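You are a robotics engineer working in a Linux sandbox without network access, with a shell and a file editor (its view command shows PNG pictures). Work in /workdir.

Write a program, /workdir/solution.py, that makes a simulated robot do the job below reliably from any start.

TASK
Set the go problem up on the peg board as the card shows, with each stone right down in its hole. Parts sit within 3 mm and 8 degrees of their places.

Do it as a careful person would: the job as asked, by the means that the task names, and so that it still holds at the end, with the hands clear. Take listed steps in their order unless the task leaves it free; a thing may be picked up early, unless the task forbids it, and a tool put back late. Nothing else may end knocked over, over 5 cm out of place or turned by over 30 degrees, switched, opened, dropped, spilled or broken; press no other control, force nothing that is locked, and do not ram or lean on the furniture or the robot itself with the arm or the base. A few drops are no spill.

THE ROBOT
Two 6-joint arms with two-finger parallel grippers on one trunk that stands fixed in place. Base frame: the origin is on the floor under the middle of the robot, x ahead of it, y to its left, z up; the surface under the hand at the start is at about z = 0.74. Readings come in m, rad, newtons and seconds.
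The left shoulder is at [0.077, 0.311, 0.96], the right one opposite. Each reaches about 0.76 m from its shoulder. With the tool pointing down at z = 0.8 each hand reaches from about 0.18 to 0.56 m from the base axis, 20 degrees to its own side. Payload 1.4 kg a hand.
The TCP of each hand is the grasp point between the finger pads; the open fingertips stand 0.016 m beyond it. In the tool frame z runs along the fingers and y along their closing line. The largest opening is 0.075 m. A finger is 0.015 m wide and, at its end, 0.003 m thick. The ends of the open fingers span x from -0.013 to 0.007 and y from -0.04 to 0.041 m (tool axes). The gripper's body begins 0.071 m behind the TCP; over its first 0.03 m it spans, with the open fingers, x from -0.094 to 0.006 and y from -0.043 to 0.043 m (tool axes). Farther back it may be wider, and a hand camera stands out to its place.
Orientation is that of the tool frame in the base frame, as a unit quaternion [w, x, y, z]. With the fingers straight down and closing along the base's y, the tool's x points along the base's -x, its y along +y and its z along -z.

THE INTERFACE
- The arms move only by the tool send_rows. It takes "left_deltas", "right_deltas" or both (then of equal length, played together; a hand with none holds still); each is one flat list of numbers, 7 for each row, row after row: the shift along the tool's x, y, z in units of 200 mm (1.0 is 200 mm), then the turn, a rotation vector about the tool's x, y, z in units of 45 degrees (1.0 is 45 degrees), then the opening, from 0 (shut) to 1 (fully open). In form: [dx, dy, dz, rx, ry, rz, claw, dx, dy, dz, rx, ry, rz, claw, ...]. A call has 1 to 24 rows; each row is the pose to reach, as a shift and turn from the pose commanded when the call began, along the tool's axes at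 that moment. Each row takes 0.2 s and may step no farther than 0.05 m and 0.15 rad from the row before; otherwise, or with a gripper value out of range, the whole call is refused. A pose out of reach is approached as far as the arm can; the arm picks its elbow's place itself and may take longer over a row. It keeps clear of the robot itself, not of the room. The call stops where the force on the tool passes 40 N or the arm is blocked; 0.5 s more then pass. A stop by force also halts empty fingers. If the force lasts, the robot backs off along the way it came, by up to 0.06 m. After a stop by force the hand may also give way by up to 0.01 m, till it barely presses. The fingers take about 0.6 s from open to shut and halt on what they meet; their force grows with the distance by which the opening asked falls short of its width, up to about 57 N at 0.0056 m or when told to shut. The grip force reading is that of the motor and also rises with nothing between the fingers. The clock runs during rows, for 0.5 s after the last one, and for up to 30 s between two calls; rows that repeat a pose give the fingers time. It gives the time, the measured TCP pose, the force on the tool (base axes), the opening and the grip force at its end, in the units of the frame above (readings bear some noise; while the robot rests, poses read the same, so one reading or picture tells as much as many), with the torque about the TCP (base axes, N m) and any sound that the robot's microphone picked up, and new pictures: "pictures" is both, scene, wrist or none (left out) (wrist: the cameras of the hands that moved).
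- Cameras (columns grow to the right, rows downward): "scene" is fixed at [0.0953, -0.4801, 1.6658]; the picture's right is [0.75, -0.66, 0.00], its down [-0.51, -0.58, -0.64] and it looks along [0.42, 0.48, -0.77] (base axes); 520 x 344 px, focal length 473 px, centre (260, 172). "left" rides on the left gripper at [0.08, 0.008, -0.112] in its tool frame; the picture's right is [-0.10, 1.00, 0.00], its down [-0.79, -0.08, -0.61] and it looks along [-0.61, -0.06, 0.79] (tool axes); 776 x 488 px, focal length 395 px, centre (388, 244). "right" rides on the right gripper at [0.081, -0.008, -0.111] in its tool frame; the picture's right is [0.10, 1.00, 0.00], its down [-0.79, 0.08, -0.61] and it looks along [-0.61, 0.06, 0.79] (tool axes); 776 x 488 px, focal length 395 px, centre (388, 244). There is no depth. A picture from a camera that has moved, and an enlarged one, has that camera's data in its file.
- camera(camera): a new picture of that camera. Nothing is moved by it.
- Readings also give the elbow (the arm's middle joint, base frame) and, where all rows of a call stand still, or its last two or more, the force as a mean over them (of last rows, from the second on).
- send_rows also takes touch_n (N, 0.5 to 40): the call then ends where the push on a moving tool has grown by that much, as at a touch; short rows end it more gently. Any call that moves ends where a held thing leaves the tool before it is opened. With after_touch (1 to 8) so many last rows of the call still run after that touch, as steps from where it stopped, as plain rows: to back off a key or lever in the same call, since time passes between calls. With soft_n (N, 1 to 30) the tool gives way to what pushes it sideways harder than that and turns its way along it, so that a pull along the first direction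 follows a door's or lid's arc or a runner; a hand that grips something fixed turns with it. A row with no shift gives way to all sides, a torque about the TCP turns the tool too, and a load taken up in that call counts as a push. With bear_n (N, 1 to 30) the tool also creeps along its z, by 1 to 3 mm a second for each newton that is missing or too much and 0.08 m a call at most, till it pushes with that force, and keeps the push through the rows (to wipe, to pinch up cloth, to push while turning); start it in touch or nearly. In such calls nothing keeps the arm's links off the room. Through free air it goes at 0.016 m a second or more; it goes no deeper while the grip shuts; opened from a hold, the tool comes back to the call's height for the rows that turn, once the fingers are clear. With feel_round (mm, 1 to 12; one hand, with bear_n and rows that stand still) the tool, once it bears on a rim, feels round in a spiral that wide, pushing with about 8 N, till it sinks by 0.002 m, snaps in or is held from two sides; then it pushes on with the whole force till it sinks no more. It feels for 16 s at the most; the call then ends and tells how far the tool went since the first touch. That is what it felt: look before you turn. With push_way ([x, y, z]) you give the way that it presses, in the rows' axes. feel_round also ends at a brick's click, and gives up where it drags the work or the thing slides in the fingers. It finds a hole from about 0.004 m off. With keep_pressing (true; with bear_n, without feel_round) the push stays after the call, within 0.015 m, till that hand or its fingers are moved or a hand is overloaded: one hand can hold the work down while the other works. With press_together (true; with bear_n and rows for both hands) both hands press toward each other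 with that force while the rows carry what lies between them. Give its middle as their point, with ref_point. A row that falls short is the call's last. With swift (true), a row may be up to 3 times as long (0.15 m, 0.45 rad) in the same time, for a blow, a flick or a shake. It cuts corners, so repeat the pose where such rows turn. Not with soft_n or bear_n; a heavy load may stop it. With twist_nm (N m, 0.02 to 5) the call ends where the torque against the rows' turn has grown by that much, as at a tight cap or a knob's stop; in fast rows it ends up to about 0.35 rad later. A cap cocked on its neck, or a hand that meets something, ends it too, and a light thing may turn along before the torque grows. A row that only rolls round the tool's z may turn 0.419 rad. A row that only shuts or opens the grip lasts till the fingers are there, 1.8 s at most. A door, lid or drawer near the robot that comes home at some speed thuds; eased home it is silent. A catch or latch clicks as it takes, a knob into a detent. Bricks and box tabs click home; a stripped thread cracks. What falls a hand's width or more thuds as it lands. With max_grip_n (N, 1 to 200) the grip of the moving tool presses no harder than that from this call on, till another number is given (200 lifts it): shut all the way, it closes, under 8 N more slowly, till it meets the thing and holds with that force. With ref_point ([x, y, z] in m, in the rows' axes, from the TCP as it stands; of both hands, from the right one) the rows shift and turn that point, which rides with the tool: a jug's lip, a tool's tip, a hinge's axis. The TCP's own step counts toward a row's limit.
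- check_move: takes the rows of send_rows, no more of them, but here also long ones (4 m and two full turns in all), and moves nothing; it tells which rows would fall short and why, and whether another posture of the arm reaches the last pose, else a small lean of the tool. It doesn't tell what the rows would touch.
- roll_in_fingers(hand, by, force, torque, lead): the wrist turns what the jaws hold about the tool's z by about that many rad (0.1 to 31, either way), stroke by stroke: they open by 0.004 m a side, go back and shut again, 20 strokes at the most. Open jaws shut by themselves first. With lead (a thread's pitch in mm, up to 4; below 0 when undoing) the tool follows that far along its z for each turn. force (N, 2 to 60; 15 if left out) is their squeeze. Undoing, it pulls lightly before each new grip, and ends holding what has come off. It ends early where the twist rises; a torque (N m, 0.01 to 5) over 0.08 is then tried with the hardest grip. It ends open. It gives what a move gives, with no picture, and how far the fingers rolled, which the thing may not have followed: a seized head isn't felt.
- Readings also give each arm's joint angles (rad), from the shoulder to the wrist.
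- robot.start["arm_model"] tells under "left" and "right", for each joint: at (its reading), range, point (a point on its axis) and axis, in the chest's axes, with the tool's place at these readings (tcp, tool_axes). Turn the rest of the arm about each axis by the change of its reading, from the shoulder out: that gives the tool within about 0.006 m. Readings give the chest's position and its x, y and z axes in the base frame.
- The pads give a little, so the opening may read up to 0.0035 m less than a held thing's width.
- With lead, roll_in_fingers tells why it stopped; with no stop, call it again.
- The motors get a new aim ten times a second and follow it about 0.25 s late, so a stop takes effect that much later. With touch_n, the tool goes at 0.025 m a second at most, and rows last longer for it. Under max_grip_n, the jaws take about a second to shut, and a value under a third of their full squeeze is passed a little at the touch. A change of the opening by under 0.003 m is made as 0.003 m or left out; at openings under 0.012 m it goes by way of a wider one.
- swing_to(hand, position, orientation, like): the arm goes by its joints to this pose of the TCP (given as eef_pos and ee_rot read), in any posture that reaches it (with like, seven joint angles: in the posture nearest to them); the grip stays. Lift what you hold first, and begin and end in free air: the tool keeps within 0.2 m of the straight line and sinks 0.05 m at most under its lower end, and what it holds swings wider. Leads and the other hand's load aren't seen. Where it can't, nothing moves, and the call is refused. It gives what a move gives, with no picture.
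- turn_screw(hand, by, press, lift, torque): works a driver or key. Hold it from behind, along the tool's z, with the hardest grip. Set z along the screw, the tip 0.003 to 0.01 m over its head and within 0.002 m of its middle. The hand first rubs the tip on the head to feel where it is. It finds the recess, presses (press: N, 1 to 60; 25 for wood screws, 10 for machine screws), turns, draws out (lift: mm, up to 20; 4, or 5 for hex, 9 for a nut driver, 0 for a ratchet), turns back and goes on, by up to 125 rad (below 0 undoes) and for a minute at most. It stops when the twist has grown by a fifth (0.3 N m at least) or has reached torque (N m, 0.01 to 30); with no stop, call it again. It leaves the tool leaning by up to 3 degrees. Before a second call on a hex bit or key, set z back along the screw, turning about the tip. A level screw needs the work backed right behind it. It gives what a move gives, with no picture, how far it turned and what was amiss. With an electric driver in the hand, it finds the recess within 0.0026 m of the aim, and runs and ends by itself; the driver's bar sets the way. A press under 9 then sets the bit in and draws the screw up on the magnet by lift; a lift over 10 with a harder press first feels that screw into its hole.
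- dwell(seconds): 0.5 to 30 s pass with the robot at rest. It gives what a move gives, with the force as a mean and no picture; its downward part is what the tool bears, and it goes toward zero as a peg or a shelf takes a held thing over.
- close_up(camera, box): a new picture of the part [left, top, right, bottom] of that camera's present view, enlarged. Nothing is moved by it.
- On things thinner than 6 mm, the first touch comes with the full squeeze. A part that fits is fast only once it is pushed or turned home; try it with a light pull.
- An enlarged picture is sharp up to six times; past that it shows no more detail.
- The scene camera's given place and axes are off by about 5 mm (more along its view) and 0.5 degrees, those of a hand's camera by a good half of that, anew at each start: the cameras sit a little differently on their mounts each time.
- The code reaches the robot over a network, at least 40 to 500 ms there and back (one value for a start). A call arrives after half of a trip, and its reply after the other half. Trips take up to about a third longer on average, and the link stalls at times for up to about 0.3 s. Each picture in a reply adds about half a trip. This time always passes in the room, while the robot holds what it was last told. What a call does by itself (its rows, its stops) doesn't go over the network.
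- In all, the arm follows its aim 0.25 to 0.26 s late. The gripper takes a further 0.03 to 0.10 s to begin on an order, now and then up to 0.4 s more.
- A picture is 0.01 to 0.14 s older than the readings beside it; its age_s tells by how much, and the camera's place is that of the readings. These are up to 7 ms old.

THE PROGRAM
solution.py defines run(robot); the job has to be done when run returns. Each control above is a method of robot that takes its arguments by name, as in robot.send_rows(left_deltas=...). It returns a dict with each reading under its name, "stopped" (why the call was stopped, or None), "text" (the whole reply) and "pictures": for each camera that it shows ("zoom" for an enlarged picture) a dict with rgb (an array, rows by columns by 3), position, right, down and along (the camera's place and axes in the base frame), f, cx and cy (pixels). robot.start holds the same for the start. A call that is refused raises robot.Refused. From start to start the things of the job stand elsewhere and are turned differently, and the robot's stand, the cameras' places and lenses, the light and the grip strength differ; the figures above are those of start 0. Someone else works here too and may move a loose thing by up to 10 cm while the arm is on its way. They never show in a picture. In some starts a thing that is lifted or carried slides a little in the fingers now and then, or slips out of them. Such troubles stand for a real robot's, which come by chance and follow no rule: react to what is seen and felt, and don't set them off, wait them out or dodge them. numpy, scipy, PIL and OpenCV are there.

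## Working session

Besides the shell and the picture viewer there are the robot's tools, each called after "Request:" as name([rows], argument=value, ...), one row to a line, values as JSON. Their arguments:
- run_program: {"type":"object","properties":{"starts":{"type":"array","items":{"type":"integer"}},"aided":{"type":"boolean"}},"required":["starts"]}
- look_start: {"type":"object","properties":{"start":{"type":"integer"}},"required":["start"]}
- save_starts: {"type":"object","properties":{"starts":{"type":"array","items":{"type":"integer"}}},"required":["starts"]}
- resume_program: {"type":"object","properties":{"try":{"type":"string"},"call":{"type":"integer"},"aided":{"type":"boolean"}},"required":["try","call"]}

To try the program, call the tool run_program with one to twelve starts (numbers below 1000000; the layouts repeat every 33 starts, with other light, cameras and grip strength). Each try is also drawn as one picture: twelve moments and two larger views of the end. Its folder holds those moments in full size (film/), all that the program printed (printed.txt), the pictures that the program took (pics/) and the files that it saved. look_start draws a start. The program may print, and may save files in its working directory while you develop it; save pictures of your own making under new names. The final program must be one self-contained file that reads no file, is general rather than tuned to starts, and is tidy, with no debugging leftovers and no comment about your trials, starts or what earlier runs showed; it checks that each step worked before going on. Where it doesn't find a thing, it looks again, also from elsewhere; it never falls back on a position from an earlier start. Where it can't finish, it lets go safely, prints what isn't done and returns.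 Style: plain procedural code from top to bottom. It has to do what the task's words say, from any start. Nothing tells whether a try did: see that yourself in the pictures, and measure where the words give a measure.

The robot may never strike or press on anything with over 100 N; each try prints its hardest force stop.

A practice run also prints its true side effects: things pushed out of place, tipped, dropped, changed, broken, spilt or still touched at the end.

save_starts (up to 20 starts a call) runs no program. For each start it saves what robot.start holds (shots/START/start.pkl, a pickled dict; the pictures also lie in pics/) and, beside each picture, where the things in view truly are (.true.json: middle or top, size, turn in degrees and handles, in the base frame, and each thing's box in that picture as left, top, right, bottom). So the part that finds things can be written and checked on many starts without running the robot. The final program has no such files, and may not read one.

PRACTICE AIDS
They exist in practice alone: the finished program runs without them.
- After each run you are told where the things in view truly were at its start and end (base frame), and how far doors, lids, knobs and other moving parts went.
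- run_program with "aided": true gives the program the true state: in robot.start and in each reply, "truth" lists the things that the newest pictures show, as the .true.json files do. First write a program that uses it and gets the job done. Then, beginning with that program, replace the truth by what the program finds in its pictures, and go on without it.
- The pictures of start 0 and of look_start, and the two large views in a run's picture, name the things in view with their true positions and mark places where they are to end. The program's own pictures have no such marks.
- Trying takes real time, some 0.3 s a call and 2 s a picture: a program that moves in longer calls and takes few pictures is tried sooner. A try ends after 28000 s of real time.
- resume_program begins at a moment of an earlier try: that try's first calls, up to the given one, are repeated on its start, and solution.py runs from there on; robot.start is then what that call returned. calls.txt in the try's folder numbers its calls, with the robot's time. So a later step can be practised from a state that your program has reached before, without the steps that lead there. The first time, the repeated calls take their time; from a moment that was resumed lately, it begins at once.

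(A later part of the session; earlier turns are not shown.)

```bash
cd /workdir; cat dev/p5.py
```

```text
# ------------------------------------------------------------------------------------------ moving stones

def trim_of(arm, view):
    """What has to be added to the model's joint angles for the arm to get there, as seen from this view."""
    return arm["aim"] - motor_joints(arm, tool_in(arm, view))


def along_sight(view, point, z):
    """The shift along the line of sight that takes the point to the height z."""
    return at_height(view, project(view, point), z) - point


def refind(arm, view, stone, expected, slack):
    """The pose of a resting stone as a view has it, found within the slack of where it is expected."""
    view, eye = close_up(arm, view, expected[0], 0.07), view["pose"][0]
    pose = slide_outline(view, expected, slack)[1], expected[1]
    for reach in (1.5 * MM, 0.5 * MM):
        pose = fit_stone(view, pose, 4 * MM, 0.01 * DEG if stone["seated"] else 3 * DEG, reach)
    fit, size = stone_match(view, pose)
    centre = eye + (pose[0] - eye) * NEARER[stone["colour"]]
    log('refind',stone['colour'],'match %.2f size %.0f'%(fit/max(size,1),size),'off',(centre-expected[0])/MM,'dz %.1f'%((centre[2]-stone['pose'][0][2])/MM),'axis %.1f'%(np.arccos(min(1,pose[1][:,2]@expected[1][:,2]))/DEG),'B' if view['exact'] else '-',LAST[0])  # DEV
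    turned = pose[1][:, 2] @ expected[1][:, 2] < np.cos(12 * DEG)
    if fit < 0.2 * max(size, 45) or turned or abs(centre[2] - stone["pose"][0][2]) > 9 * MM:
        raise Trouble(f"a {stone['colour']} stone is not where it was")
    trust_in_height = 1 if view["exact"] and stone["seated"] else 0.3
    return centre + trust_in_height * along_sight(view, centre, stone["pose"][0][2]), expected[1]


def see_held(arm):
    """Looks at the stone in the fingers and updates its pose in the tool frame. Returns the view."""
    if arm["gap"] < 11 * MM:
        raise Trouble("a stone has left the fingers")
    held, view = arm["held"], look(arm)
    tool, eye = tool_in(arm, view), view["pose"][0]
    expected = compose(tool, held["pose"])
    view = close_up(arm, view, expected[0] - 4 * MM * expected[1][:, 2], 0.055)
    best = -np.inf, 0, None
    for axes in ([expected[1][:, 2]], all_axes(260)):
        guesses = [(*slide_outline(view, with_axis(expected[0], axis), 7 * MM), axis) for axis in axes]
        for _, centre, axis in sorted(guesses, key=lambda guess: -guess[0])[:5]:
            pose = centre, turn(np.cross(expected[1][:, 2], axis)) @ expected[1] if len(axes) == 1 else with_axis(centre, axis)[1]
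            for reach in (2 * MM, 0.8 * MM, 0.4 * MM):
                pose = fit_stone(view, pose, 4 * MM, 8 * DEG, reach)
            best = max(best, (*stone_match(view, pose), pose), key=lambda result: result[0])
        if best[0] > 0.40 * max(best[1], 60):
            break
    fit, size, pose = best
    centre = eye + (pose[0] - eye) * NEARER[held["colour"]] + held["depth"] * unit(pose[0] - eye)
    new = compose(inverse(tool), (centre, pose[1]))
    log('held',held['colour'],'match %.2f size %.0f'%(fit/max(size,1),size),'at',new[0]/MM,'lean',np.array(lean_in_hand(new))/DEG,'gap %.1f'%(arm['gap']/MM),'full' if len(axes)>1 else '',LAST[0])  # DEV
    held["seen"] = fit > 0.22 * max(size, 45) and np.linalg.norm(new[0] - 12 * MM * UP) < 15 * MM
    if held["seen"]:
        held["pose"] = new
    return view


def pick(arm, stone, grip, gap):
    """Takes hold of the stone with the tool at the pose grip in the stone's frame, and lifts it."""
    travel(use(arm), rise(arm, motor_joints(arm, compose(stone["pose"], grip)))[-1], gap)
    view = look(arm)
    in_tool = compose(inverse(tool_in(arm, view)), refind(arm, view, stone, stone["pose"], 12 * MM))
    trim = 0.0
    for attempt in range(5):
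        pose = compose(hand_pose(arm), in_tool)
        trim += 0.6 * (arm["aim"] - reached(arm) - trim)
        goal = motor_joints(arm, compose(pose, grip)) + trim
        if attempt:
            move(arm, rise(arm, arm["aim"]), 0.012)
        come_down(arm, goal, -height_over_things(arm, goal))
        if hand_pose(arm)[0][2] > true_pose(arm, goal)[0][2] + 5 * MM:
            raise Trouble("the fingers met something on their way to a stone")
        view, in_tool = look(arm), compose(inverse(hand_pose(arm)), pose)
        tool = tool_in(arm, view)
        if stone_match(view, compose(tool, in_tool))[1] > 35:
            in_tool = compose(inverse(tool), refind(arm, view, stone, compose(tool, in_tool), 6 * MM))
        miss = compose(in_tool, grip)[0]
        log('grip miss',miss/MM,'z %.1f'%(tool[1][2]@miss/MM),'lag',(hand_pose(arm)[0]-true_pose(arm,arm['aim'])[0])/MM)  # DEV
        if np.all(np.abs([*miss, tool[1][2] @ miss]) < np.array([2, 1.5, 2.5, 1.3]) * MM * (1 + 0.2 * attempt)):
            break
    else:
        raise Trouble("the fingers did not get to the stone")
    send(arm, [arm["aim"]] * 4, 0.008)
    forget(stone)
    if not 11 * MM < arm["gap"] < 27 * MM:
        raise Trouble("the fingers shut on nothing")
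    arm["held"] = {"colour": stone["colour"], "pose": (in_tool[0] * [1, 0, 1], in_tool[1]), "depth": 0.0}
    log('shut gap %.1f'%(arm['gap']/MM),'expect',in_tool[0]/MM,np.array(lean_in_hand(in_tool))/DEG)  # DEV
    move(arm, rise(arm, arm["aim"]), 0.005)
    see_held(arm)


def let_go(arm, gap):
    """Opens the fingers and rises clear of the stone."""
    arm["held"] = None
    send(arm, [arm["aim"]] * 3, gap)
    move(arm, rise(arm, arm["aim"]), 0.008)


def joints_for(arm, centre, R):
    """The model's joint angles that hold the stone at this pose."""
    return motor_joints(arm, holding((centre, R), arm["held"]["pose"]))


def turned_to(R, axis):
    """A stone's orientation, turned the shortest way to have this axis."""
    return turn(np.cross(R[:, 2], axis)) @ R


def has_slid(held, before):
    return np.abs(placed(held["pose"], -PEG_TIP * UP) - placed(before, -PEG_TIP * UP)).max() > 2 * MM


def hover_over(arm, hole):
    """Brings the held stone's peg just over the hole. Returns the last view and the plan, or None where that fails."""
    held = arm["held"]
    for attempt in range(4):
        planned, over, trim = held["pose"], hole_place(hole) + (PEG_TIP + 4 * MM) * UP, None
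        _, seat, gap = plan_setting(arm, planned, hole, variety=0.02 + 0.3 * attempt)
        if seat is None:
            return None
        travel(arm, joints_for(arm, over + 10 * MM * UP, seat[1]))
        for correction in range(6):
            view = see_held(arm)
            if not view["exact"] or not held["seen"] or has_slid(held, planned):
                break
            now = compose(tool_in(arm, view), held["pose"])
            miss = placed(now, -PEG_TIP * UP) - hole_place(hole)
            log('hover miss',miss/MM,'tilt %.1f'%(tilt_of(now)/DEG),'trim',trim_of(arm,view)/DEG)  # DEV
            if np.linalg.norm(miss[:2]) < (0.7 + 0.15 * correction) * MM and tilt_of(now) < 3 * DEG and miss[2] < 7.5 * MM:
                return view, seat, gap
            trim = trim_of(arm, view) if trim is None else trim + 0.6 * (trim_of(arm, view) - trim)
            come_down(arm, joints_for(arm, over, turned_to(now[1], UP)) + trim, 8 * MM)
        if not view["exact"]:
            log('NOT EXACT')  # DEV
            locate_board(arm)
    return None


def sits_down(arm, stone):
    """Whether the stone is seen right down in its hole."""
    view = look(arm)
    for slope in (0.75, 0.65):
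        if not view["exact"] or stone_match(view, stone["pose"])[1] < 45:
            view = view_of(arm, stone["pose"][0], [0.2, 0.24], lambda sights: np.abs(sights[:, 2] + slope)) or view
    if not view["exact"]:
        raise Trouble(f"the stone at {hole_name(stone['hole'])} could not be checked")
    off = refind(arm, view, stone, stone["pose"], 8 * MM)[0] - stone["pose"][0]
    log('seat off',off/MM,'%.1f'%(np.linalg.norm(off)/MM))  # DEV
    return np.linalg.norm(off) < 1.3 * MM


def press_home(arm, stone):
    """Pushes a stone down in its hole with the shut fingertips."""
    pose = plan_pressing(arm, stone)
    log('PRESS',hole_name(stone['hole']))  # DEV
    travel(use(arm), motor_joints(arm, (pose[0] + 20 * MM * UP, pose[1])), 0.0)
    come_down(arm, motor_joints(arm, (pose[0] + 10 * MM * UP, pose[1])) + trim_of(arm, look(arm)), 8 * MM)
    sink(arm, 14 * MM)
    move(arm, rise(arm, arm["aim"]), 0.008)
    send(arm, [arm["aim"]] * 3, 26 * MM)


def check_seat(arm, stone):
    """Makes sure that the stone sits right down in its hole; it is pressed if a second look also finds that it does not."""
    for attempt in range(4):
        if attempt > 1:
            press_home(arm, stone)
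        if sits_down(arm, stone):
            stone["checked"] = True
            return
    raise Trouble(f"the stone at {hole_name(stone['hole'])} is not right down")


def set_in(arm, hole):
    """Sets the held stone in the hole. Returns whether it has left the fingers."""
    held = arm["held"]
    for _ in range(4):
        ready = hover_over(arm, hole)
        if ready is None:
            return False
        view, seat, gap = ready
        height = placed(compose(tool_in(arm, view), held["pose"]), -PEG_TIP * UP)[2] - BOARD_Z
        short = sink(arm, height + 7 * MM)
        if short < 3 * MM:
            sink(arm, short + PEG_TIP - 7 * MM - (seat[0][2] - BOARD_Z) + 2 * MM)
            let_go(arm, gap)
            stone = new_stone(held["colour"], (hole_place(hole) + SEATED * UP, np.eye(3)))
            note(stone)
            check_seat(arm, stone)
            return True
        # A peg that stands on the board tells how far from the camera it truly is.
        view = see_held(arm)
        tip = placed(compose(tool_in(arm, view), held["pose"]), -PEG_TIP * UP)
        error = along_sight(view, tip, BOARD_Z) @ unit(tip - view["pose"][0])
        if view["exact"] and abs(error) < 3 * MM:
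            held["depth"] += 0.7 * error
        log('MISSED hole',(tip-hole_place(hole))/MM,'depth %.1f'%(held['depth']/MM))  # DEV
    return False


def lay_down(arm):
    """Lays the held stone on a free place, and looks how it has come to lie."""
    held = arm["held"]
    for _ in range(3):
        planned = held["pose"]
        centre, R = plan_laying(arm, planned)
        log('lay at',centre,'tilt %.0f'%(tilt_of((centre,R))/DEG))  # DEV
        travel(arm, joints_for(arm, centre + 20 * MM * UP, R))
        view = see_held(arm)
        if not has_slid(held, planned):
            break
    else:
        held["pose"] = planned
    R = turned_to(tool_in(arm, view)[1] @ held["pose"][1], R[:, 2])
    come_down(arm, joints_for(arm, centre + 5 * MM * UP, R) + trim_of(arm, view), 8 * MM)
    # It topples if it is let go in the air, so the hand goes on till it bears on it, and eases off again.
    short = sink(arm, 7 * MM)
    for _ in range(3):
        if short < 1.8 * MM:
            short += sink(arm, 2.5 * MM)
    sink(arm, -max(short, 0))
    let_go(arm, arm["gap"] + 10 * MM)
    stone = inspect(centre)
    if stone is None:
        raise Trouble("a stone that was laid down is not there")
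    note(stone)


def put_away(arm, hole):
    """Brings the held stone a step nearer to the hole: into it, into a spare hole, or down for another grip."""
    for place in [hole] + spare_holes()[:3]:
        lean, askew = lean_in_hand(arm["held"]["pose"])
        if LEAST_LEAN - 8 * DEG < lean < 48 * DEG and askew < 20 * DEG and set_in(arm, place):
            return
    lay_down(arm)


# ------------------------------------------------------------------------------------------------ the job

def sight_board(arm, place, heading, slant):
    """Looks at the board from about this pose and fits the arms anew. Returns the worst misfit."""
    tips = arm["fingertips"] is None and len(arm["sightings"]) >= 3
    view = look_over(arm, place, heading, slant, FULL_OPENING if tips else IDLE_OPENING)
    if tips:
        find_fingertips(arm, view)
    if view["on_board"] is None:
        return 0.0
    if WORLD["board"] is None:
        move_board(view["board"])
    balance_colours(arm, view)
    arm["sightings"].append((arm["aim"], arm["read"], view["on_board"]))
    return fit_arms()


def calibrate(robot):
    """Finds the board and the errors of both arms. It begins anew if the sightings disagree, as when the board is moved."""
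    for _ in range(4):
        WORLD.update(board=None, calibrated=False)
        for name, arm in ARMS.items():
            arm.update({key: value for key, value in new_arm(robot, name).items() if key in CALIBRATED})
        misfit = 0.0
        for arm in ARMS.values():
            for x, y, z in ((0.4, 0.12, 0.9), (0.44, 0.02, 0.88), (0.36, 0.2, 0.9), (0.34, 0, 0.88)):
                if WORLD["board"] is None:
                    sight_board(arm, (x, y * arm["side"], z), -25, 5)
            for x, y, z, heading, slant in CALIBRATION_VIEWS:
                if WORLD["board"] is not None and misfit < 5:
                    misfit = sight_board(arm, WORLD["board"][0] + [x, y * arm["side"], z], heading, slant)
            log(arm['name'],'misfit %.1f'%misfit,len(arm['sightings']),'joint',arm['joint_error']/DEG,'tips',arm['fingertips'] is not None,WORLD['board'] and WORLD['board'][0])  # DEV
        if misfit < 5 and all(len(arm["sightings"]) >= 5 and arm["fingertips"] is not None for arm in ARMS.values()):
            break
    else:
        raise Trouble("the board was not found")
    WORLD["calibrated"] = True
    for arm in ARMS.values():
        picture = robot.start["pictures"][arm["name"]]
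        arm["lens"] = lens_of(picture)
        arm["free"] = free_mask(arm, arm["lens"], picture["rgb"].shape[:2], 30 * MM)


def read_problem():
    """Reads the card from as many sides as it takes to see every point of its diagram."""
    points = {}
    for height, aside, heading, slant in ((0.93, 0.1, 10, 63), (0.95, 0.16, 12, 68), (0.93, 0.02, 15, 66), (0.97, 0.2, 0, 55)):
        for arm in list(ARMS.values())[::-1]:
            place = [min(WORLD["board"][0][0] - 0.13, 0.42), WORLD["board"][0][1] + aside * arm["side"], height]
            q = motor_joints(arm, (np.array(place), tool_turn(heading * DEG * arm["side"], slant * DEG)))
            if joint_room(arm, q) > 0.05 and q[2] > LEAST_ELBOW:
                travel(use(arm), q, IDLE_OPENING)
                points.update(read_card(arm, look(arm)))
            if len(points) == 81:
                return {hole: colour for hole, colour in sorted(points.items()) if colour}
    raise Trouble("the card could not be read")


def open_holes():
    """The holes of the problem that lack their stone."""
    set_up = {stone["hole"]: stone["colour"] for stone in WORLD["stones"]}
    return [hole for hole, colour in WORLD["wanted"].items() if set_up.get(hole) != colour]


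def next_move():
    """The arm, stone, grip, opening and hole for the next move, or None."""
    spare = [stone for stone in WORLD["stones"] if WORLD["wanted"].get(stone["hole"]) != stone["colour"]]

    def urgency(stone):
        in_rack = stone["seated"] and not stone["hole"]
        return failures_at(stone["pose"][0]), in_rack, not stone["hole"], np.linalg.norm(stone["pose"][0] - WORLD["last_place"])

    for stone in sorted(spare, key=urgency):
        others = [other["pose"][0] for other in WORLD["stones"] if other is not stone] + [np.zeros(3)]
        holes = [hole for hole in open_holes() if WORLD["wanted"][hole] == stone["colour"]
                 and np.linalg.norm(others - hole_place(hole), axis=1).min() > 24 * MM]
        for hole in holes:
            plans = [(*plan_grip(arm, stone, hole), arm) for arm in ARMS.values()
                     if np.linalg.norm((arm["base"] - stone["pose"][0])[:2]) < 0.72]
            cost, grip, gap, arm = min(plans, key=lambda plan: plan[0], default=(np.inf, None, None, None))
            if cost < np.inf:
                log('PLAN',stone['colour'],stone['pose'][0],'tilt %.0f'%(tilt_of(stone['pose'])/DEG),'->',hole_name(hole),arm['name'],'cost %.2f'%cost,'lean',np.array(lean_in_hand(inverse(grip)))/DEG,'gap %.0f'%(gap/MM))  # DEV
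                return arm, stone, grip, gap, hole
            if not stone["hole"]:
                break
    return None


def recover(arm):
    """Puts down or lets go of whatever is in the fingers, and rises."""
    for attempt in range(5):
        try:
            if arm["held"] and arm["gap"] > 11 * MM and attempt < 4:
                lay_down(arm)
            elif arm["opening"] < 11 * MM or height_over_things(arm, arm["aim"]) < -10 * MM:
                let_go(arm, max(arm["gap"] + 5 * MM, arm["opening"], 22 * MM))
            return
        except Trouble as trouble:
            print(trouble)
            log('TROUBLE in recover',trouble)  # DEV


def unchecked():
    """The stones in their holes that have not been seen right down."""
    return [stone for stone in WORLD["stones"] if WORLD["wanted"].get(stone["hole"]) == stone["colour"] and not stone["checked"]]


def set_problem_up():
    """Moves stones till a fresh look over the table finds nothing more to do."""
    known, fresh, searches, troubles = False, False, 0, 0
    for _ in range(MOST_MOVES):
        log('stones',' '.join(s['colour'][0]+(hole_name(s['hole'])+'?'*(not s['checked']) if s['hole'] else 'R' if s['seated'] else '%.0f'%(tilt_of(s['pose'])/DEG)) for s in WORLD['stones']),'racks',len(WORLD['racks']))  # DEV
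        step, stone = next_move() if known else None, None
        doubtful = [each for each in unchecked() if known and failures_at(each["pose"][0]) < 3]
        try:
            if doubtful:
                stone = doubtful[0]
                check_seat(nearer_arms(stone["pose"][0])[0], stone)
            elif step:
                arm, stone, grip, gap, hole = step
                pick(arm, stone, grip, gap)
                put_away(arm, hole)
                fresh, WORLD["last_place"] = False, hand_pose(arm)[0]
            elif fresh and (not open_holes() or searches >= 3):
                return
            else:
                searches += fresh
                survey(searches)
                known = fresh = True
        except Trouble as trouble:
            print(trouble)
            log('TROUBLE',trouble)  # DEV
            if stone:
                WORLD["failures"].append(stone["pose"][0])
                forget(stone)
            for arm in ARMS.values():
                recover(arm)
            known, fresh, troubles = False, False, troubles + 1
            if troubles == MOST_TROUBLES:
                return


def run(robot):
    WORLD.update(board=None, calibrated=False, card=None, racks=[], stones=[], wanted={}, failures=[], surveys=0,
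                 last_place=np.zeros(3))
    ARMS.update({name: new_arm(robot, name) for name in ("left", "right")})
    try:
        calibrate(robot)
        WORLD["wanted"] = read_problem()
        set_problem_up()
    except Trouble as trouble:
        print(trouble)
    for arm in ARMS.values():
        try:
            park(arm)
        except Trouble as trouble:
            print(trouble)
    undone = open_holes() + [stone["hole"] for stone in unchecked()]
    if not WORLD["wanted"]:
        print("not done: no stone is set")
    elif undone:
        print("not done: " + " ".join(map(hole_name, undone)))
    else:
        print("the problem is set up")
```

```bash
cd /workdir; cat dev/p1.py; cat dev/e_rack2.py dev/e_rack.py dev/rec.py dev/ed.py dev/hook.py dev/stat.sh
```

```text
"""Sets the go problem of the card up on the peg board.

Each arm first calibrates itself on the board's holes and on its own fingertips. The card is read and the
stones are found with the hand cameras. Stones that lie on the table are turned over in steps, by gripping
them at one slant of the hand and laying them down at another. Every grip and every insertion is aimed by
camera and checked afterwards.
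"""
import cv2
import numpy as np
from scipy.optimize import least_squares
from scipy.spatial import cKDTree
from scipy.spatial.transform import Rotation

MM = 0.001
DEG = np.pi / 180
UP = np.array([0.0, 0.0, 1.0])

# The things of the job.
TABLE_Z = 0.74
BOARD_Z = 0.76
RACK_Z = 0.761
PITCH = 30 * MM
RING_RADIUS = 4.7 * MM
BOARD_COLOUR = np.array([1.29, 1, 0.54])
WOODEN = 0.2
BOARD_BOXES = [np.array([[-150, -150, -20], [150, 150, 0]]) * MM]
RACK_BOXES = [np.array([[-88, -44, -13], [88, 44, 0]]) * MM, np.array([[-95, -50, -21], [95, 50, -13]]) * MM]
CARD_BOXES = [np.array([[-150, -270, -60], [150, 150, 0]]) * MM]
STAND_BOXES = [np.array(box) * MM for box in ([[-300, -700, 700], [210, 700, 870]], [[-30, 210, 700], [150, 390, 1000]],
                                              [[-30, -390, 700], [150, -210, 1000]])]
CARD_Z, CARD_SLOPE, CARD_PITCH, CARD_PANEL = 0.873, 60 * DEG, 27.7 * MM, 146 * MM
RACK_HOLES = np.array([[x, y, 0] for x in (-66, -22, 22, 66) for y in (-22, 22)]) * MM
# A stone's head and peg as (radius, height), from the middle of the head's straight side.
HEAD = np.array([(0, -4.75), (8.4, -4.75), (9, -3.95), (9, 3.95), (7.2, 6.7), (3.5, 8.05), (0, 8.25)]) * MM
PEG = np.array([(0, -15.75), (1.35, -15.75), (3, -12.55), (3, -4.75)]) * MM
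SEATED = 4.75 * MM
PEG_TIP = 15.75 * MM
RESTING_TILTS = np.array([0, 57.5, 90, 123, 160, 180]) * DEG
LAYING_TILTS = np.array([59, 90, 123]) * DEG
# A stone's outline shows a little too small, so it is nearer than its size tells.
NEARER = {"black": 0.991, "white": 0.9955}

# The arm: upper arm, forearm, wrist link, the forearm's bend, and the wrist's centre in the tool frame.
UPPER_ARM, FOREARM, WRIST_LINK, FOREARM_BEND = 0.264, 0.2523, 0.0739, 0.2402
SHOULDER_OFFSET = 0.02
WRIST = np.array([-0.0442, 0.0, -0.1663])
JOINT_MIN = np.array([-1.6, -1.5, 0.36, -1.536, -1.536, -2.059])
JOINT_MAX = np.array([1.6, 2.05, 3.05, 1.536, 1.536, 2.059])
# How far the soft joints truly turn for each rad that their motors read.
JOINT_GAIN = np.array([1, 1.004, 0.9945, 0.99, 0.99, 1])
LEAST_ELBOW, EASY_ELBOW = 0.6, 0.87
DOWN = np.diag([-1.0, 1.0, -1.0])
# The joints stick, so every pose that matters is approached from this side, as in a descent.
RUN_UP = np.array([1, 1, 1, -2, 2, 2]) * DEG
CARRY_Z = 0.795
PARKED = np.array([0.55, 0.0, 1.7, 1.35, 0, 0])
IDLE_OPENING = 0.014
FULL_OPENING = 0.075
# Cross-sections of a finger in the tool frame: z, x from, x to, inner face, outer face (from the jaw's gap).
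FINGER = np.array([(16, -6, 5.3, 0, 2.3), (14.8, -7.7, 6, 0, 3.1), (5, -16.5, 6, 0.4, 5.3), (-3, -24, 6, 0.8, 7),
                   (-20, -40, 6, 1.6, 13.5), (-40, -61, 6, 2.6, 22), (-57, -88, 6, 3.5, 31)]) * MM

# Where the tool looks at the board from to calibrate: x, y (to the arm's side) and z from the board, heading, slant.
CALIBRATION_VIEWS = [(-0.12, 0.1, 0.15, -25, 8), (-0.11, 0.05, 0.11, -80, 10), (-0.09, 0.04, 0.07, -20, 35),
                     (-0.1, 0.03, 0.08, -25, 0), (-0.1, -0.02, 0.1, 50, 5), (-0.03, -0.02, 0.07, -15, 25),
                     (-0.07, 0.17, 0.08, -75, 0), (0.02, 0.17, 0.08, -50, 25)]
OVERVIEWS = [(-0.12, 0.1, 0.15, -25, 8), (-0.13, 0.02, 0.14, -10, 12), (-0.05, 0.14, 0.15, -60, 10), (-0.19, 0.1, 0.15, -20, 0),
             (-0.08, -0.06, 0.13, -30, 20), (-0.12, 0.2, 0.15, -20, 10)]
CALIBRATED = ("stand", "joint_error", "lag", "mount", "fingertips", "sightings")
LEAST_LEAN = 5 * DEG
MOST_MOVES = 90
MOST_TROUBLES = 20

RANDOM = np.random.default_rng(0)
ARMS = {}
WORLD = {}


class Trouble(Exception):
    """A step did not work out."""


# ---------------------------------------------------------------------------------------------- geometry

def unit(a):
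    return a / (np.linalg.norm(a, axis=-1, keepdims=True) + 1e-12)


def turn(vector):
    return Rotation.from_rotvec(vector).as_matrix()


def turn_of(matrix):
    return Rotation.from_matrix(matrix).as_rotvec()


def about(axis, angle):
    """Rotation matrices about a coordinate axis, for an array of angles."""
    i, j = (axis + 1) % 3, (axis + 2) % 3
    R = np.zeros(np.shape(angle) + (3, 3))
    R[..., axis, axis] = 1
    R[..., i, i] = R[..., j, j] = np.cos(angle)
    R[..., j, i] = np.sin(angle)
    R[..., i, j] = -np.sin(angle)
    return R


def placed(pose, points):
    return pose[0] + points @ pose[1].T


def local(pose, points):
    return (points - pose[0]) @ pose[1]


def compose(a, b):
    return placed(a, b[0]), a[1] @ b[1]


def inverse(pose):
    return -pose[0] @ pose[1], pose[1].T


def grid(*axes):
    return np.stack(np.meshgrid(*axes, indexing="ij"), -1).reshape(-1, len(axes)).astype(float)


def box_corners(box):
    return grid(*box.T)


def tool_turn(heading, slant):
    """Fingers down, the camera looking along the heading; a positive slant lowers the camera's side."""
    return about(2, heading) @ about(1, -np.asarray(slant)) @ DOWN


# -------------------------------------------------------------------------------------------- kinematics

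def pose_at(base, q):
    """The tool's pose at the joint angles q: swing, shoulder, elbow, wrist pitch, wrist side, roll."""
    forearm, pitch = q[..., 1] + q[..., 2] - FOREARM_BEND, q[..., 1] + q[..., 2] + q[..., 3]
    out = SHOULDER_OFFSET + UPPER_ARM * np.sin(q[..., 1]) + FOREARM * np.sin(forearm) + WRIST_LINK * np.sin(pitch)
    high = UPPER_ARM * np.cos(q[..., 1]) + FOREARM * np.cos(forearm) + WRIST_LINK * np.cos(pitch)
    R = about(2, q[..., 0]) @ about(1, pitch - np.pi) @ about(0, q[..., 4]) @ about(2, q[..., 5]) @ DOWN
    return base + np.stack([out * np.cos(q[..., 0]), out * np.sin(q[..., 0]), high], -1) - R @ WRIST, R


def joints_at(base, pose):
    """The joint angles for tool poses; out of reach the elbow comes out straight, beyond its limit."""
    w = pose[0] + pose[1] @ WRIST - base
    swing = np.arctan2(w[..., 1], w[..., 0])
    M = about(2, -swing) @ pose[1] @ DOWN
    pitch = np.arctan2(M[..., 0, 2], M[..., 2, 2])
    out = np.hypot(w[..., 0], w[..., 1]) - SHOULDER_OFFSET + WRIST_LINK * np.sin(pitch)
    high = w[..., 2] + WRIST_LINK * np.cos(pitch)
    bend = np.arccos(np.clip((out ** 2 + high ** 2 - UPPER_ARM ** 2 - FOREARM ** 2) / (2 * UPPER_ARM * FOREARM), -1, 1))
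    shoulder = np.arctan2(out, high) - np.arctan2(FOREARM * np.sin(bend), UPPER_ARM + FOREARM * np.cos(bend))
    elbow = bend + FOREARM_BEND
    return np.stack([swing, shoulder, elbow, np.pi + pitch - shoulder - elbow,
                     -np.arcsin(np.clip(M[..., 1, 2], -1, 1)), np.arctan2(M[..., 1, 0], M[..., 1, 1])], -1)


def true_joints(arm, q):
    return q * JOINT_GAIN + arm["joint_error"]


def true_pose(arm, q):
    return compose(arm["stand"], pose_at(0, true_joints(arm, q)))


def reached(arm):
    """The joint angles that the arm has got to, less what it usually trails its aim by."""
    return arm["read"] - arm["lag"]


def hand_pose(arm):
    return true_pose(arm, reached(arm))


def motor_joints(arm, pose):
    return (joints_at(0, compose(inverse(arm["stand"]), pose)) - arm["joint_error"]) / JOINT_GAIN


def joint_room(arm, q):
    """How far the joints stay from their limits, both as the motors count and truly."""
    both = np.stack([q, true_joints(arm, q)])
    return np.minimum(both - JOINT_MIN, JOINT_MAX - both).min(axis=(0, -1))


def read_pose(reply, name):
    w, x, y, z = reply[name + "_ee_rot"]
    return np.array(reply[name + "_eef_pos"]), Rotation.from_quat([x, y, z, w]).as_matrix()


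def camera_pose(picture):
    axes = np.array([picture["right"], picture["down"], picture["along"]]).T
    return np.array(picture["position"]), Rotation.from_matrix(axes).as_matrix()


def new_arm(robot, name):
    start = robot.start
    model = start["arm_model"][name]
    base = np.array(start["chest position"]) + [*model["point"][0][:2], model["point"][1][2]]
    tool = read_pose(start, name)
    mount = compose(inverse(tool), camera_pose(start["pictures"][name]))
    return {"robot": robot, "name": name, "side": np.sign(base[1]), "base": base, "stand": (base, np.eye(3)),
            "joint_error": np.zeros(6), "lag": np.zeros(6), "given_mount": mount, "mount": mount, "fingertips": None,
            "sightings": [], "balance": np.ones(3, np.float32), "aim": joints_at(base, tool), "read": joints_at(base, tool),
            "gap": start[name + "_opening"], "opening": start[name + "_opening"], "held": None}


# ------------------------------------------------------------------------------------------------ motion

def path_rows(arm, waypoints, step):
    """Joint angles from the present aim through the waypoints, in rows that the robot accepts."""
    rows, q = [], arm["aim"]
    for goal in waypoints:
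        p, R = pose_at(arm["base"], np.linspace(q, goal, 9))
        shift = np.linalg.norm(np.diff(p, axis=0), axis=1).max() * 8
        swing = np.linalg.norm(turn_of(R[1:] @ R[:-1].transpose(0, 2, 1)), axis=1).max() * 8
        rows += list(np.linspace(q, goal, int(max(shift / step, swing / 0.13)) + 2)[1:])
        q = goal
    return rows


def start_afresh(reply):
    """Rows count from the commanded poses, so after a stop these are made known ones again."""
    for name, arm in ARMS.items():
        arm["aim"] = arm["read"] = joints_at(arm["base"], read_pose(reply, name))
    for name, arm in ARMS.items():
        q = np.clip(arm["read"], JOINT_MIN, JOINT_MAX)
        p, R = pose_at(arm["base"], q)
        arm["robot"].swing_to(hand=name, position=p.tolist(), orientation=np.roll(Rotation.from_matrix(R).as_quat(), 1).tolist())
        arm["aim"] = q


def send(arm, rows, opening=None):
    """Plays rows of joint angles. Raises Trouble where the arm did not get through them."""
    name, robot = arm["name"], arm["robot"]
    if opening is not None:
        arm["opening"] = opening
    for first in range(0, len(rows), 20):
        part = np.array(rows[first:first + 20])
        p0, R0 = pose_at(arm["base"], arm["aim"])
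        p, R = pose_at(arm["base"], part)
        claw = np.full(len(part), np.clip(arm["opening"] / FULL_OPENING, 0, 1))
        deltas = np.c_[(p - p0) @ R0 / 0.2, turn_of(R0.T @ R) / (45 * DEG), claw]
        try:
            reply = robot.send_rows(**{name + "_deltas": deltas.ravel().tolist()})
            arm.update(aim=part[-1], read=joints_at(arm["base"], read_pose(reply, name)), gap=reply[name + "_opening"])
            arm['force']=np.array(reply[name+'_force'])  # DEV
            if reply["stopped"] or "out of reach" in reply["text"] or np.abs(arm["read"] - arm["aim"]).max() > 6 * DEG:
                log('SHORT',reply['stopped'],[k+': '+str(v) for k,v in reply.items() if 'reach' in k],(arm['read']-arm['aim'])/DEG)  # DEV
                start_afresh(reply)
                raise Trouble(f"the {name} arm stopped: {reply['stopped'] or 'it could not go on'}")
        except robot.Refused as refusal:
            raise Trouble(f"a move of the {name} arm was refused: {refusal}")


def move(arm, waypoints, step):
    rows = path_rows(arm, waypoints, step)
    send(arm, rows + rows[-1:])
src=open('/workdir/dev/e_rack.py').read().split("if __name__")[0]; exec(src)
import io,contextlib
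for d in sys.argv[1:]:
    d,L=load(d); k=0
    while True:
        try: views,n=survey_views(d,L,k)
        except Exception as e: print(d,'skip',e); break
        last=max(i for i in range(1,len(L)) if L[i][0]=='camera' and L[i][3] and 'look_round' in L[i][3][1] and L[i][3][0][0]['surveys']==k+1)
        old=next((L[i][3][0][0]['racks'] for i in range(last+1,min(last+3,len(L))) if L[i][3]),[])
        buf=io.StringIO(); t=time.time()
        with contextlib.redirect_stdout(buf): racks=find_racks(views)
        diff=[min([(round(np.linalg.norm(r[0]-o[0])/MM,1),round((turn_of(r[1]@o[1].T)[2]/DEG+90)%180-90,1)) for o in old] or [None]) for r in racks]
        print(d[-12:],k,buf.getvalue().strip()[11:],len(racks),len(old),[tuple(map(float,x)) for x in diff if x],flush=True)
        k+=1
        if k>=min(n,3): break
exec(open('/workdir/dev/rec.py').read())
def survey_views(d,L,k=0):
    idx=[n for n in range(1,len(L)) if L[n][0]=='camera' and L[n][3] and 'look_round' in L[n][3][1]]
    groups=np.split(idx,np.flatnonzero(np.diff(idx)>8)+1)
    return [view_at(d,L,int(n))[1] for n in groups[k]],len(groups)
def vote(views):
    WORLD["racks"] = []
    xs, ys = np.arange(0.18, 0.8, 2 * MM), np.arange(-0.6, 0.6, 2 * MM)
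    places = grid(xs, ys, [RACK_Z]); votes = np.zeros(len(places))
    for view in views:
        steep = np.flatnonzero(unit(view["pose"][0] - places)[:, 2] > 0.5)
        seen = steep[in_sight(view, places[steep] - 3 * MM * UP)]
        votes[seen] += np.where(sample(view["wood"], project(view, places[seen])) > WOODEN, 1, -1)
    mask = cv2.morphologyEx((votes > 0).astype(np.uint8).reshape(len(xs), len(ys)), cv2.MORPH_OPEN, np.ones((3, 3)))
    count, labels = cv2.connectedComponents(mask)
    for label in range(1,count):
        patch = places[labels.ravel() == label, :2]; m,s,a=cv2.minAreaRect((patch / MM).astype(np.float32))
        if max(s)>60: print('   patch',np.round(m),np.round(s),'fill %.2f'%(4*len(patch)/max(s[0]*s[1],1)))
    return (128+votes.reshape(len(xs),-1)[::-1,::-1]*20),mask[::-1,::-1]*255
if __name__=='__main__':
    d,L=load(sys.argv[1]); views,_=survey_views(d,L,int(sys.argv[2])); tile(list(vote(views)),2,scale=1.1)
import pickle,sys,glob,os,time,numpy as np,cv2
for _p in sorted(glob.glob('/workdir/dev/p[1-5].py')): exec(open(_p).read())
np.set_printoptions(precision=3,suppress=True,linewidth=200)
LAST=[None]*4
def log(*a): print(*a)
def load(d):
    d=d if '/' in d else sorted(glob.glob('/workdir/runs/*_start'+d))[-1]; L=[]; f=open(d+'/rec.pkl','rb')
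    while True:
        try: L.append(pickle.load(f))
        except Exception: break
    return d,L
def restore(L,n,robot=None):
    import copy
    W,A=copy.deepcopy(L[n][3][0]); WORLD.clear(); WORLD.update(W); ARMS.clear(); ARMS.update(A)
    for a in ARMS.values():
        a['robot']=robot; a['sightings']=[]
        if 'stand' not in a: a['stand']=(a['base']+a['base_error'],np.eye(3)); a['joint_error']=a['joint_error']-(JOINT_GAIN-1)*a['read']
        if 'lens' in a: a['free']=free_mask(a,a['lens'],(488,776),.03)
def picture(d,L,n):
    p=list(L[n][2]['pictures'].values())[0]; return dict(p,rgb=cv2.imread(d+'/'+p['file'])[...,::-1].copy())
class Play:
    def __init__(s,d,L,n): s.d,s.L,s.n=d,L,n
    def camera(s,camera): s.n+=1; assert s.L[s.n-1][0]=='camera'; LAST[0]=picture(s.d,s.L,s.n-1)['file']; return {'pictures':{camera:picture(s.d,s.L,s.n-1)}}
    def close_up(s,camera,box): s.n+=1; assert s.L[s.n-1][0]=='close_up'; LAST[0]=picture(s.d,s.L,s.n-1)['file']; return {'pictures':{'zoom':picture(s.d,s.L,s.n-1)}}
def view_at(d,L,n):
    """arm, wide view, zoom (or None) of camera call n"""
    restore(L,n,Play(d,L,n)); arm=ARMS[L[n][1]['camera']]; v=look(arm); z=None
    if n+1<len(L) and L[n+1][0]=='close_up': z=dict(new_view(arm,picture(d,L,n+1),v['pose']),on_board=v['on_board'])
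    return arm,v,z
def tile(ims,cols,out='/workdir/v.png',scale=1):
    ims=[cv2.resize(np.clip(i,0,255).astype(np.uint8),None,fx=scale,fy=scale,interpolation=cv2.INTER_AREA) for i in ims]
    h=max(i.shape[0] for i in ims); w=max(i.shape[1] for i in ims); M=np.zeros((h*-(-len(ims)//cols),w*cols,3),np.uint8)
    for k,i in enumerate(ims):
        i=i if i.ndim==3 else np.dstack([i]*3); M[k//cols*h:k//cols*h+i.shape[0],k%cols*w:k%cols*w+i.shape[1]]=i
    cv2.imwrite(out,M[...,::-1])
def draw(view,pose=None,text='',gain=1):
    im=np.clip(view['rgb']*gain,0,255).astype(np.uint8).copy()
    if pose is not None:
        P,_,w=stone_outline(view,pose,.7*MM)
        for p in project(view,P[w>0]): cv2.circle(im,(int(p[0]),int(p[1])),2,(255,0,0),-1)
    cv2.putText(im,text,(5,30),0,1,(255,255,0),2); return im
def rows_of(L,n):
    name=[k for k in L[n][1] if k.endswith('deltas')][0][:-7]; a=L[n][3][0][1][name]; D=np.array(L[n][1][name+'_deltas']).reshape(-1,7)
    p0,R0=pose_at(a['base'],a['aim']); return name,joints_at(a['base'],(p0+D[:,:3]@R0.T*.2,R0@turn(D[:,3:6]*45*DEG)))
import glob
def sub(old,new):
    hits=[f for f in sorted(glob.glob('/workdir/dev/p[1-5].py')) if old in open(f).read()]
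    assert len(hits)==1 and open(hits[0]).read().count(old)==1,(hits,old[:80])
    s=open(hits[0]).read(); open(hits[0],'w').write(s.replace(old,new))
def fn(name,new):
    """replace a whole top-level function (new='' deletes it)"""
    import re
    hits=[f for f in sorted(glob.glob('/workdir/dev/p[1-5].py')) if '\ndef '+name+'(' in open(f).read()]
    assert len(hits)==1,(name,hits)
    s=open(hits[0]).read(); a=s.index('\ndef '+name+'(')+1; m=re.search(r'\n\n\n(?=\S)',s[a:]); b=a+m.start() if m else len(s.rstrip('\n'))
    s=s[:a]+new.strip('\n')+s[b:] if new else s[:a]+s[b:].lstrip('\n')
    open(hits[0],'w').write(s)

import os, pickle, glob, sys, time, traceback, copy
np.set_printoptions(precision=3,suppress=True,linewidth=200)
LAST=[None,None,0.0,0]; LIVE='runs' in os.getcwd(); OUT=open('out.txt','w') if LIVE else sys.stdout
REC=open('rec.pkl','wb') if LIVE else None
def log(*a): print(f'[{LAST[2]:.0f} #{LAST[3]}]',*a,file=OUT,flush=True)
def _state(): return dict(WORLD),{n:{k:v for k,v in a.items() if k not in('robot','free','sightings')} for n,a in ARMS.items()}
def _strip(rep):
    rep=dict(rep); rep['pictures']={n:dict({k:v for k,v in p.items() if k!='rgb'},file=max(glob.glob('pics/*_'+n+'.png'),key=lambda f:int(os.path.basename(f).split('_')[0]),default=None)) for n,p in rep.get('pictures',{}).items()}; return rep
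class Spy:
    def __init__(s,r):
        s.r=r; s.start=r.start; s.Refused=r.Refused
        if REC: pickle.dump(('start',None,r.start,None),REC)
    def __getattr__(s,k):
        f=getattr(s.r,k)
        def g(**kw):
            LAST[3]+=1
            try: rep=f(**kw)
            except s.Refused as e:
                log('REFUSED',k,str(e)[:200])
                if REC: pickle.dump((k,kw,e.args,None),REC)
                raise
            if REC:
                st=_strip(rep); pickle.dump((k,kw,st,(_state(),[f.name for f in traceback.extract_stack()[-8:-1]])),REC); REC.flush()
                for p in st['pictures'].values(): LAST[0]=p['file']
            LAST[1]=rep.get('truth',LAST[1]); LAST[2]=rep.get('time_s',LAST[2]); return rep
        return g
_run=run
def run(robot):
    try: return _run(Spy(robot))
    except Exception: log(traceback.format_exc()); raise
#!/bin/sh
# usage: stat.sh 015
cd /workdir/runs
for d in $1_*; do f=$d/out.txt; [ -s $f ] || continue
echo "$d plans $(grep -c PLAN $f) grips $(grep -c 'grip miss' $f) hovers $(grep -c 'hover miss' $f) missed $(grep -c MISSED $f) press $(grep -c PRESS $f) lays $(grep -c 'lay at' $f) surveys $(grep -c '] survey' $f) inspects $(grep -c '] inspect' $f) notexact $(grep -c 'NOT EXACT' $f) troubles $(grep -c TROUBLE $f) seat $(grep 'seat off' $f | awk '{print $NF}' | sort -n | tail -2 | tr '\n' ' ')"
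grep -h 'TROUBLE\|REFUSED\|Error' $f | cut -c1-130
done
```

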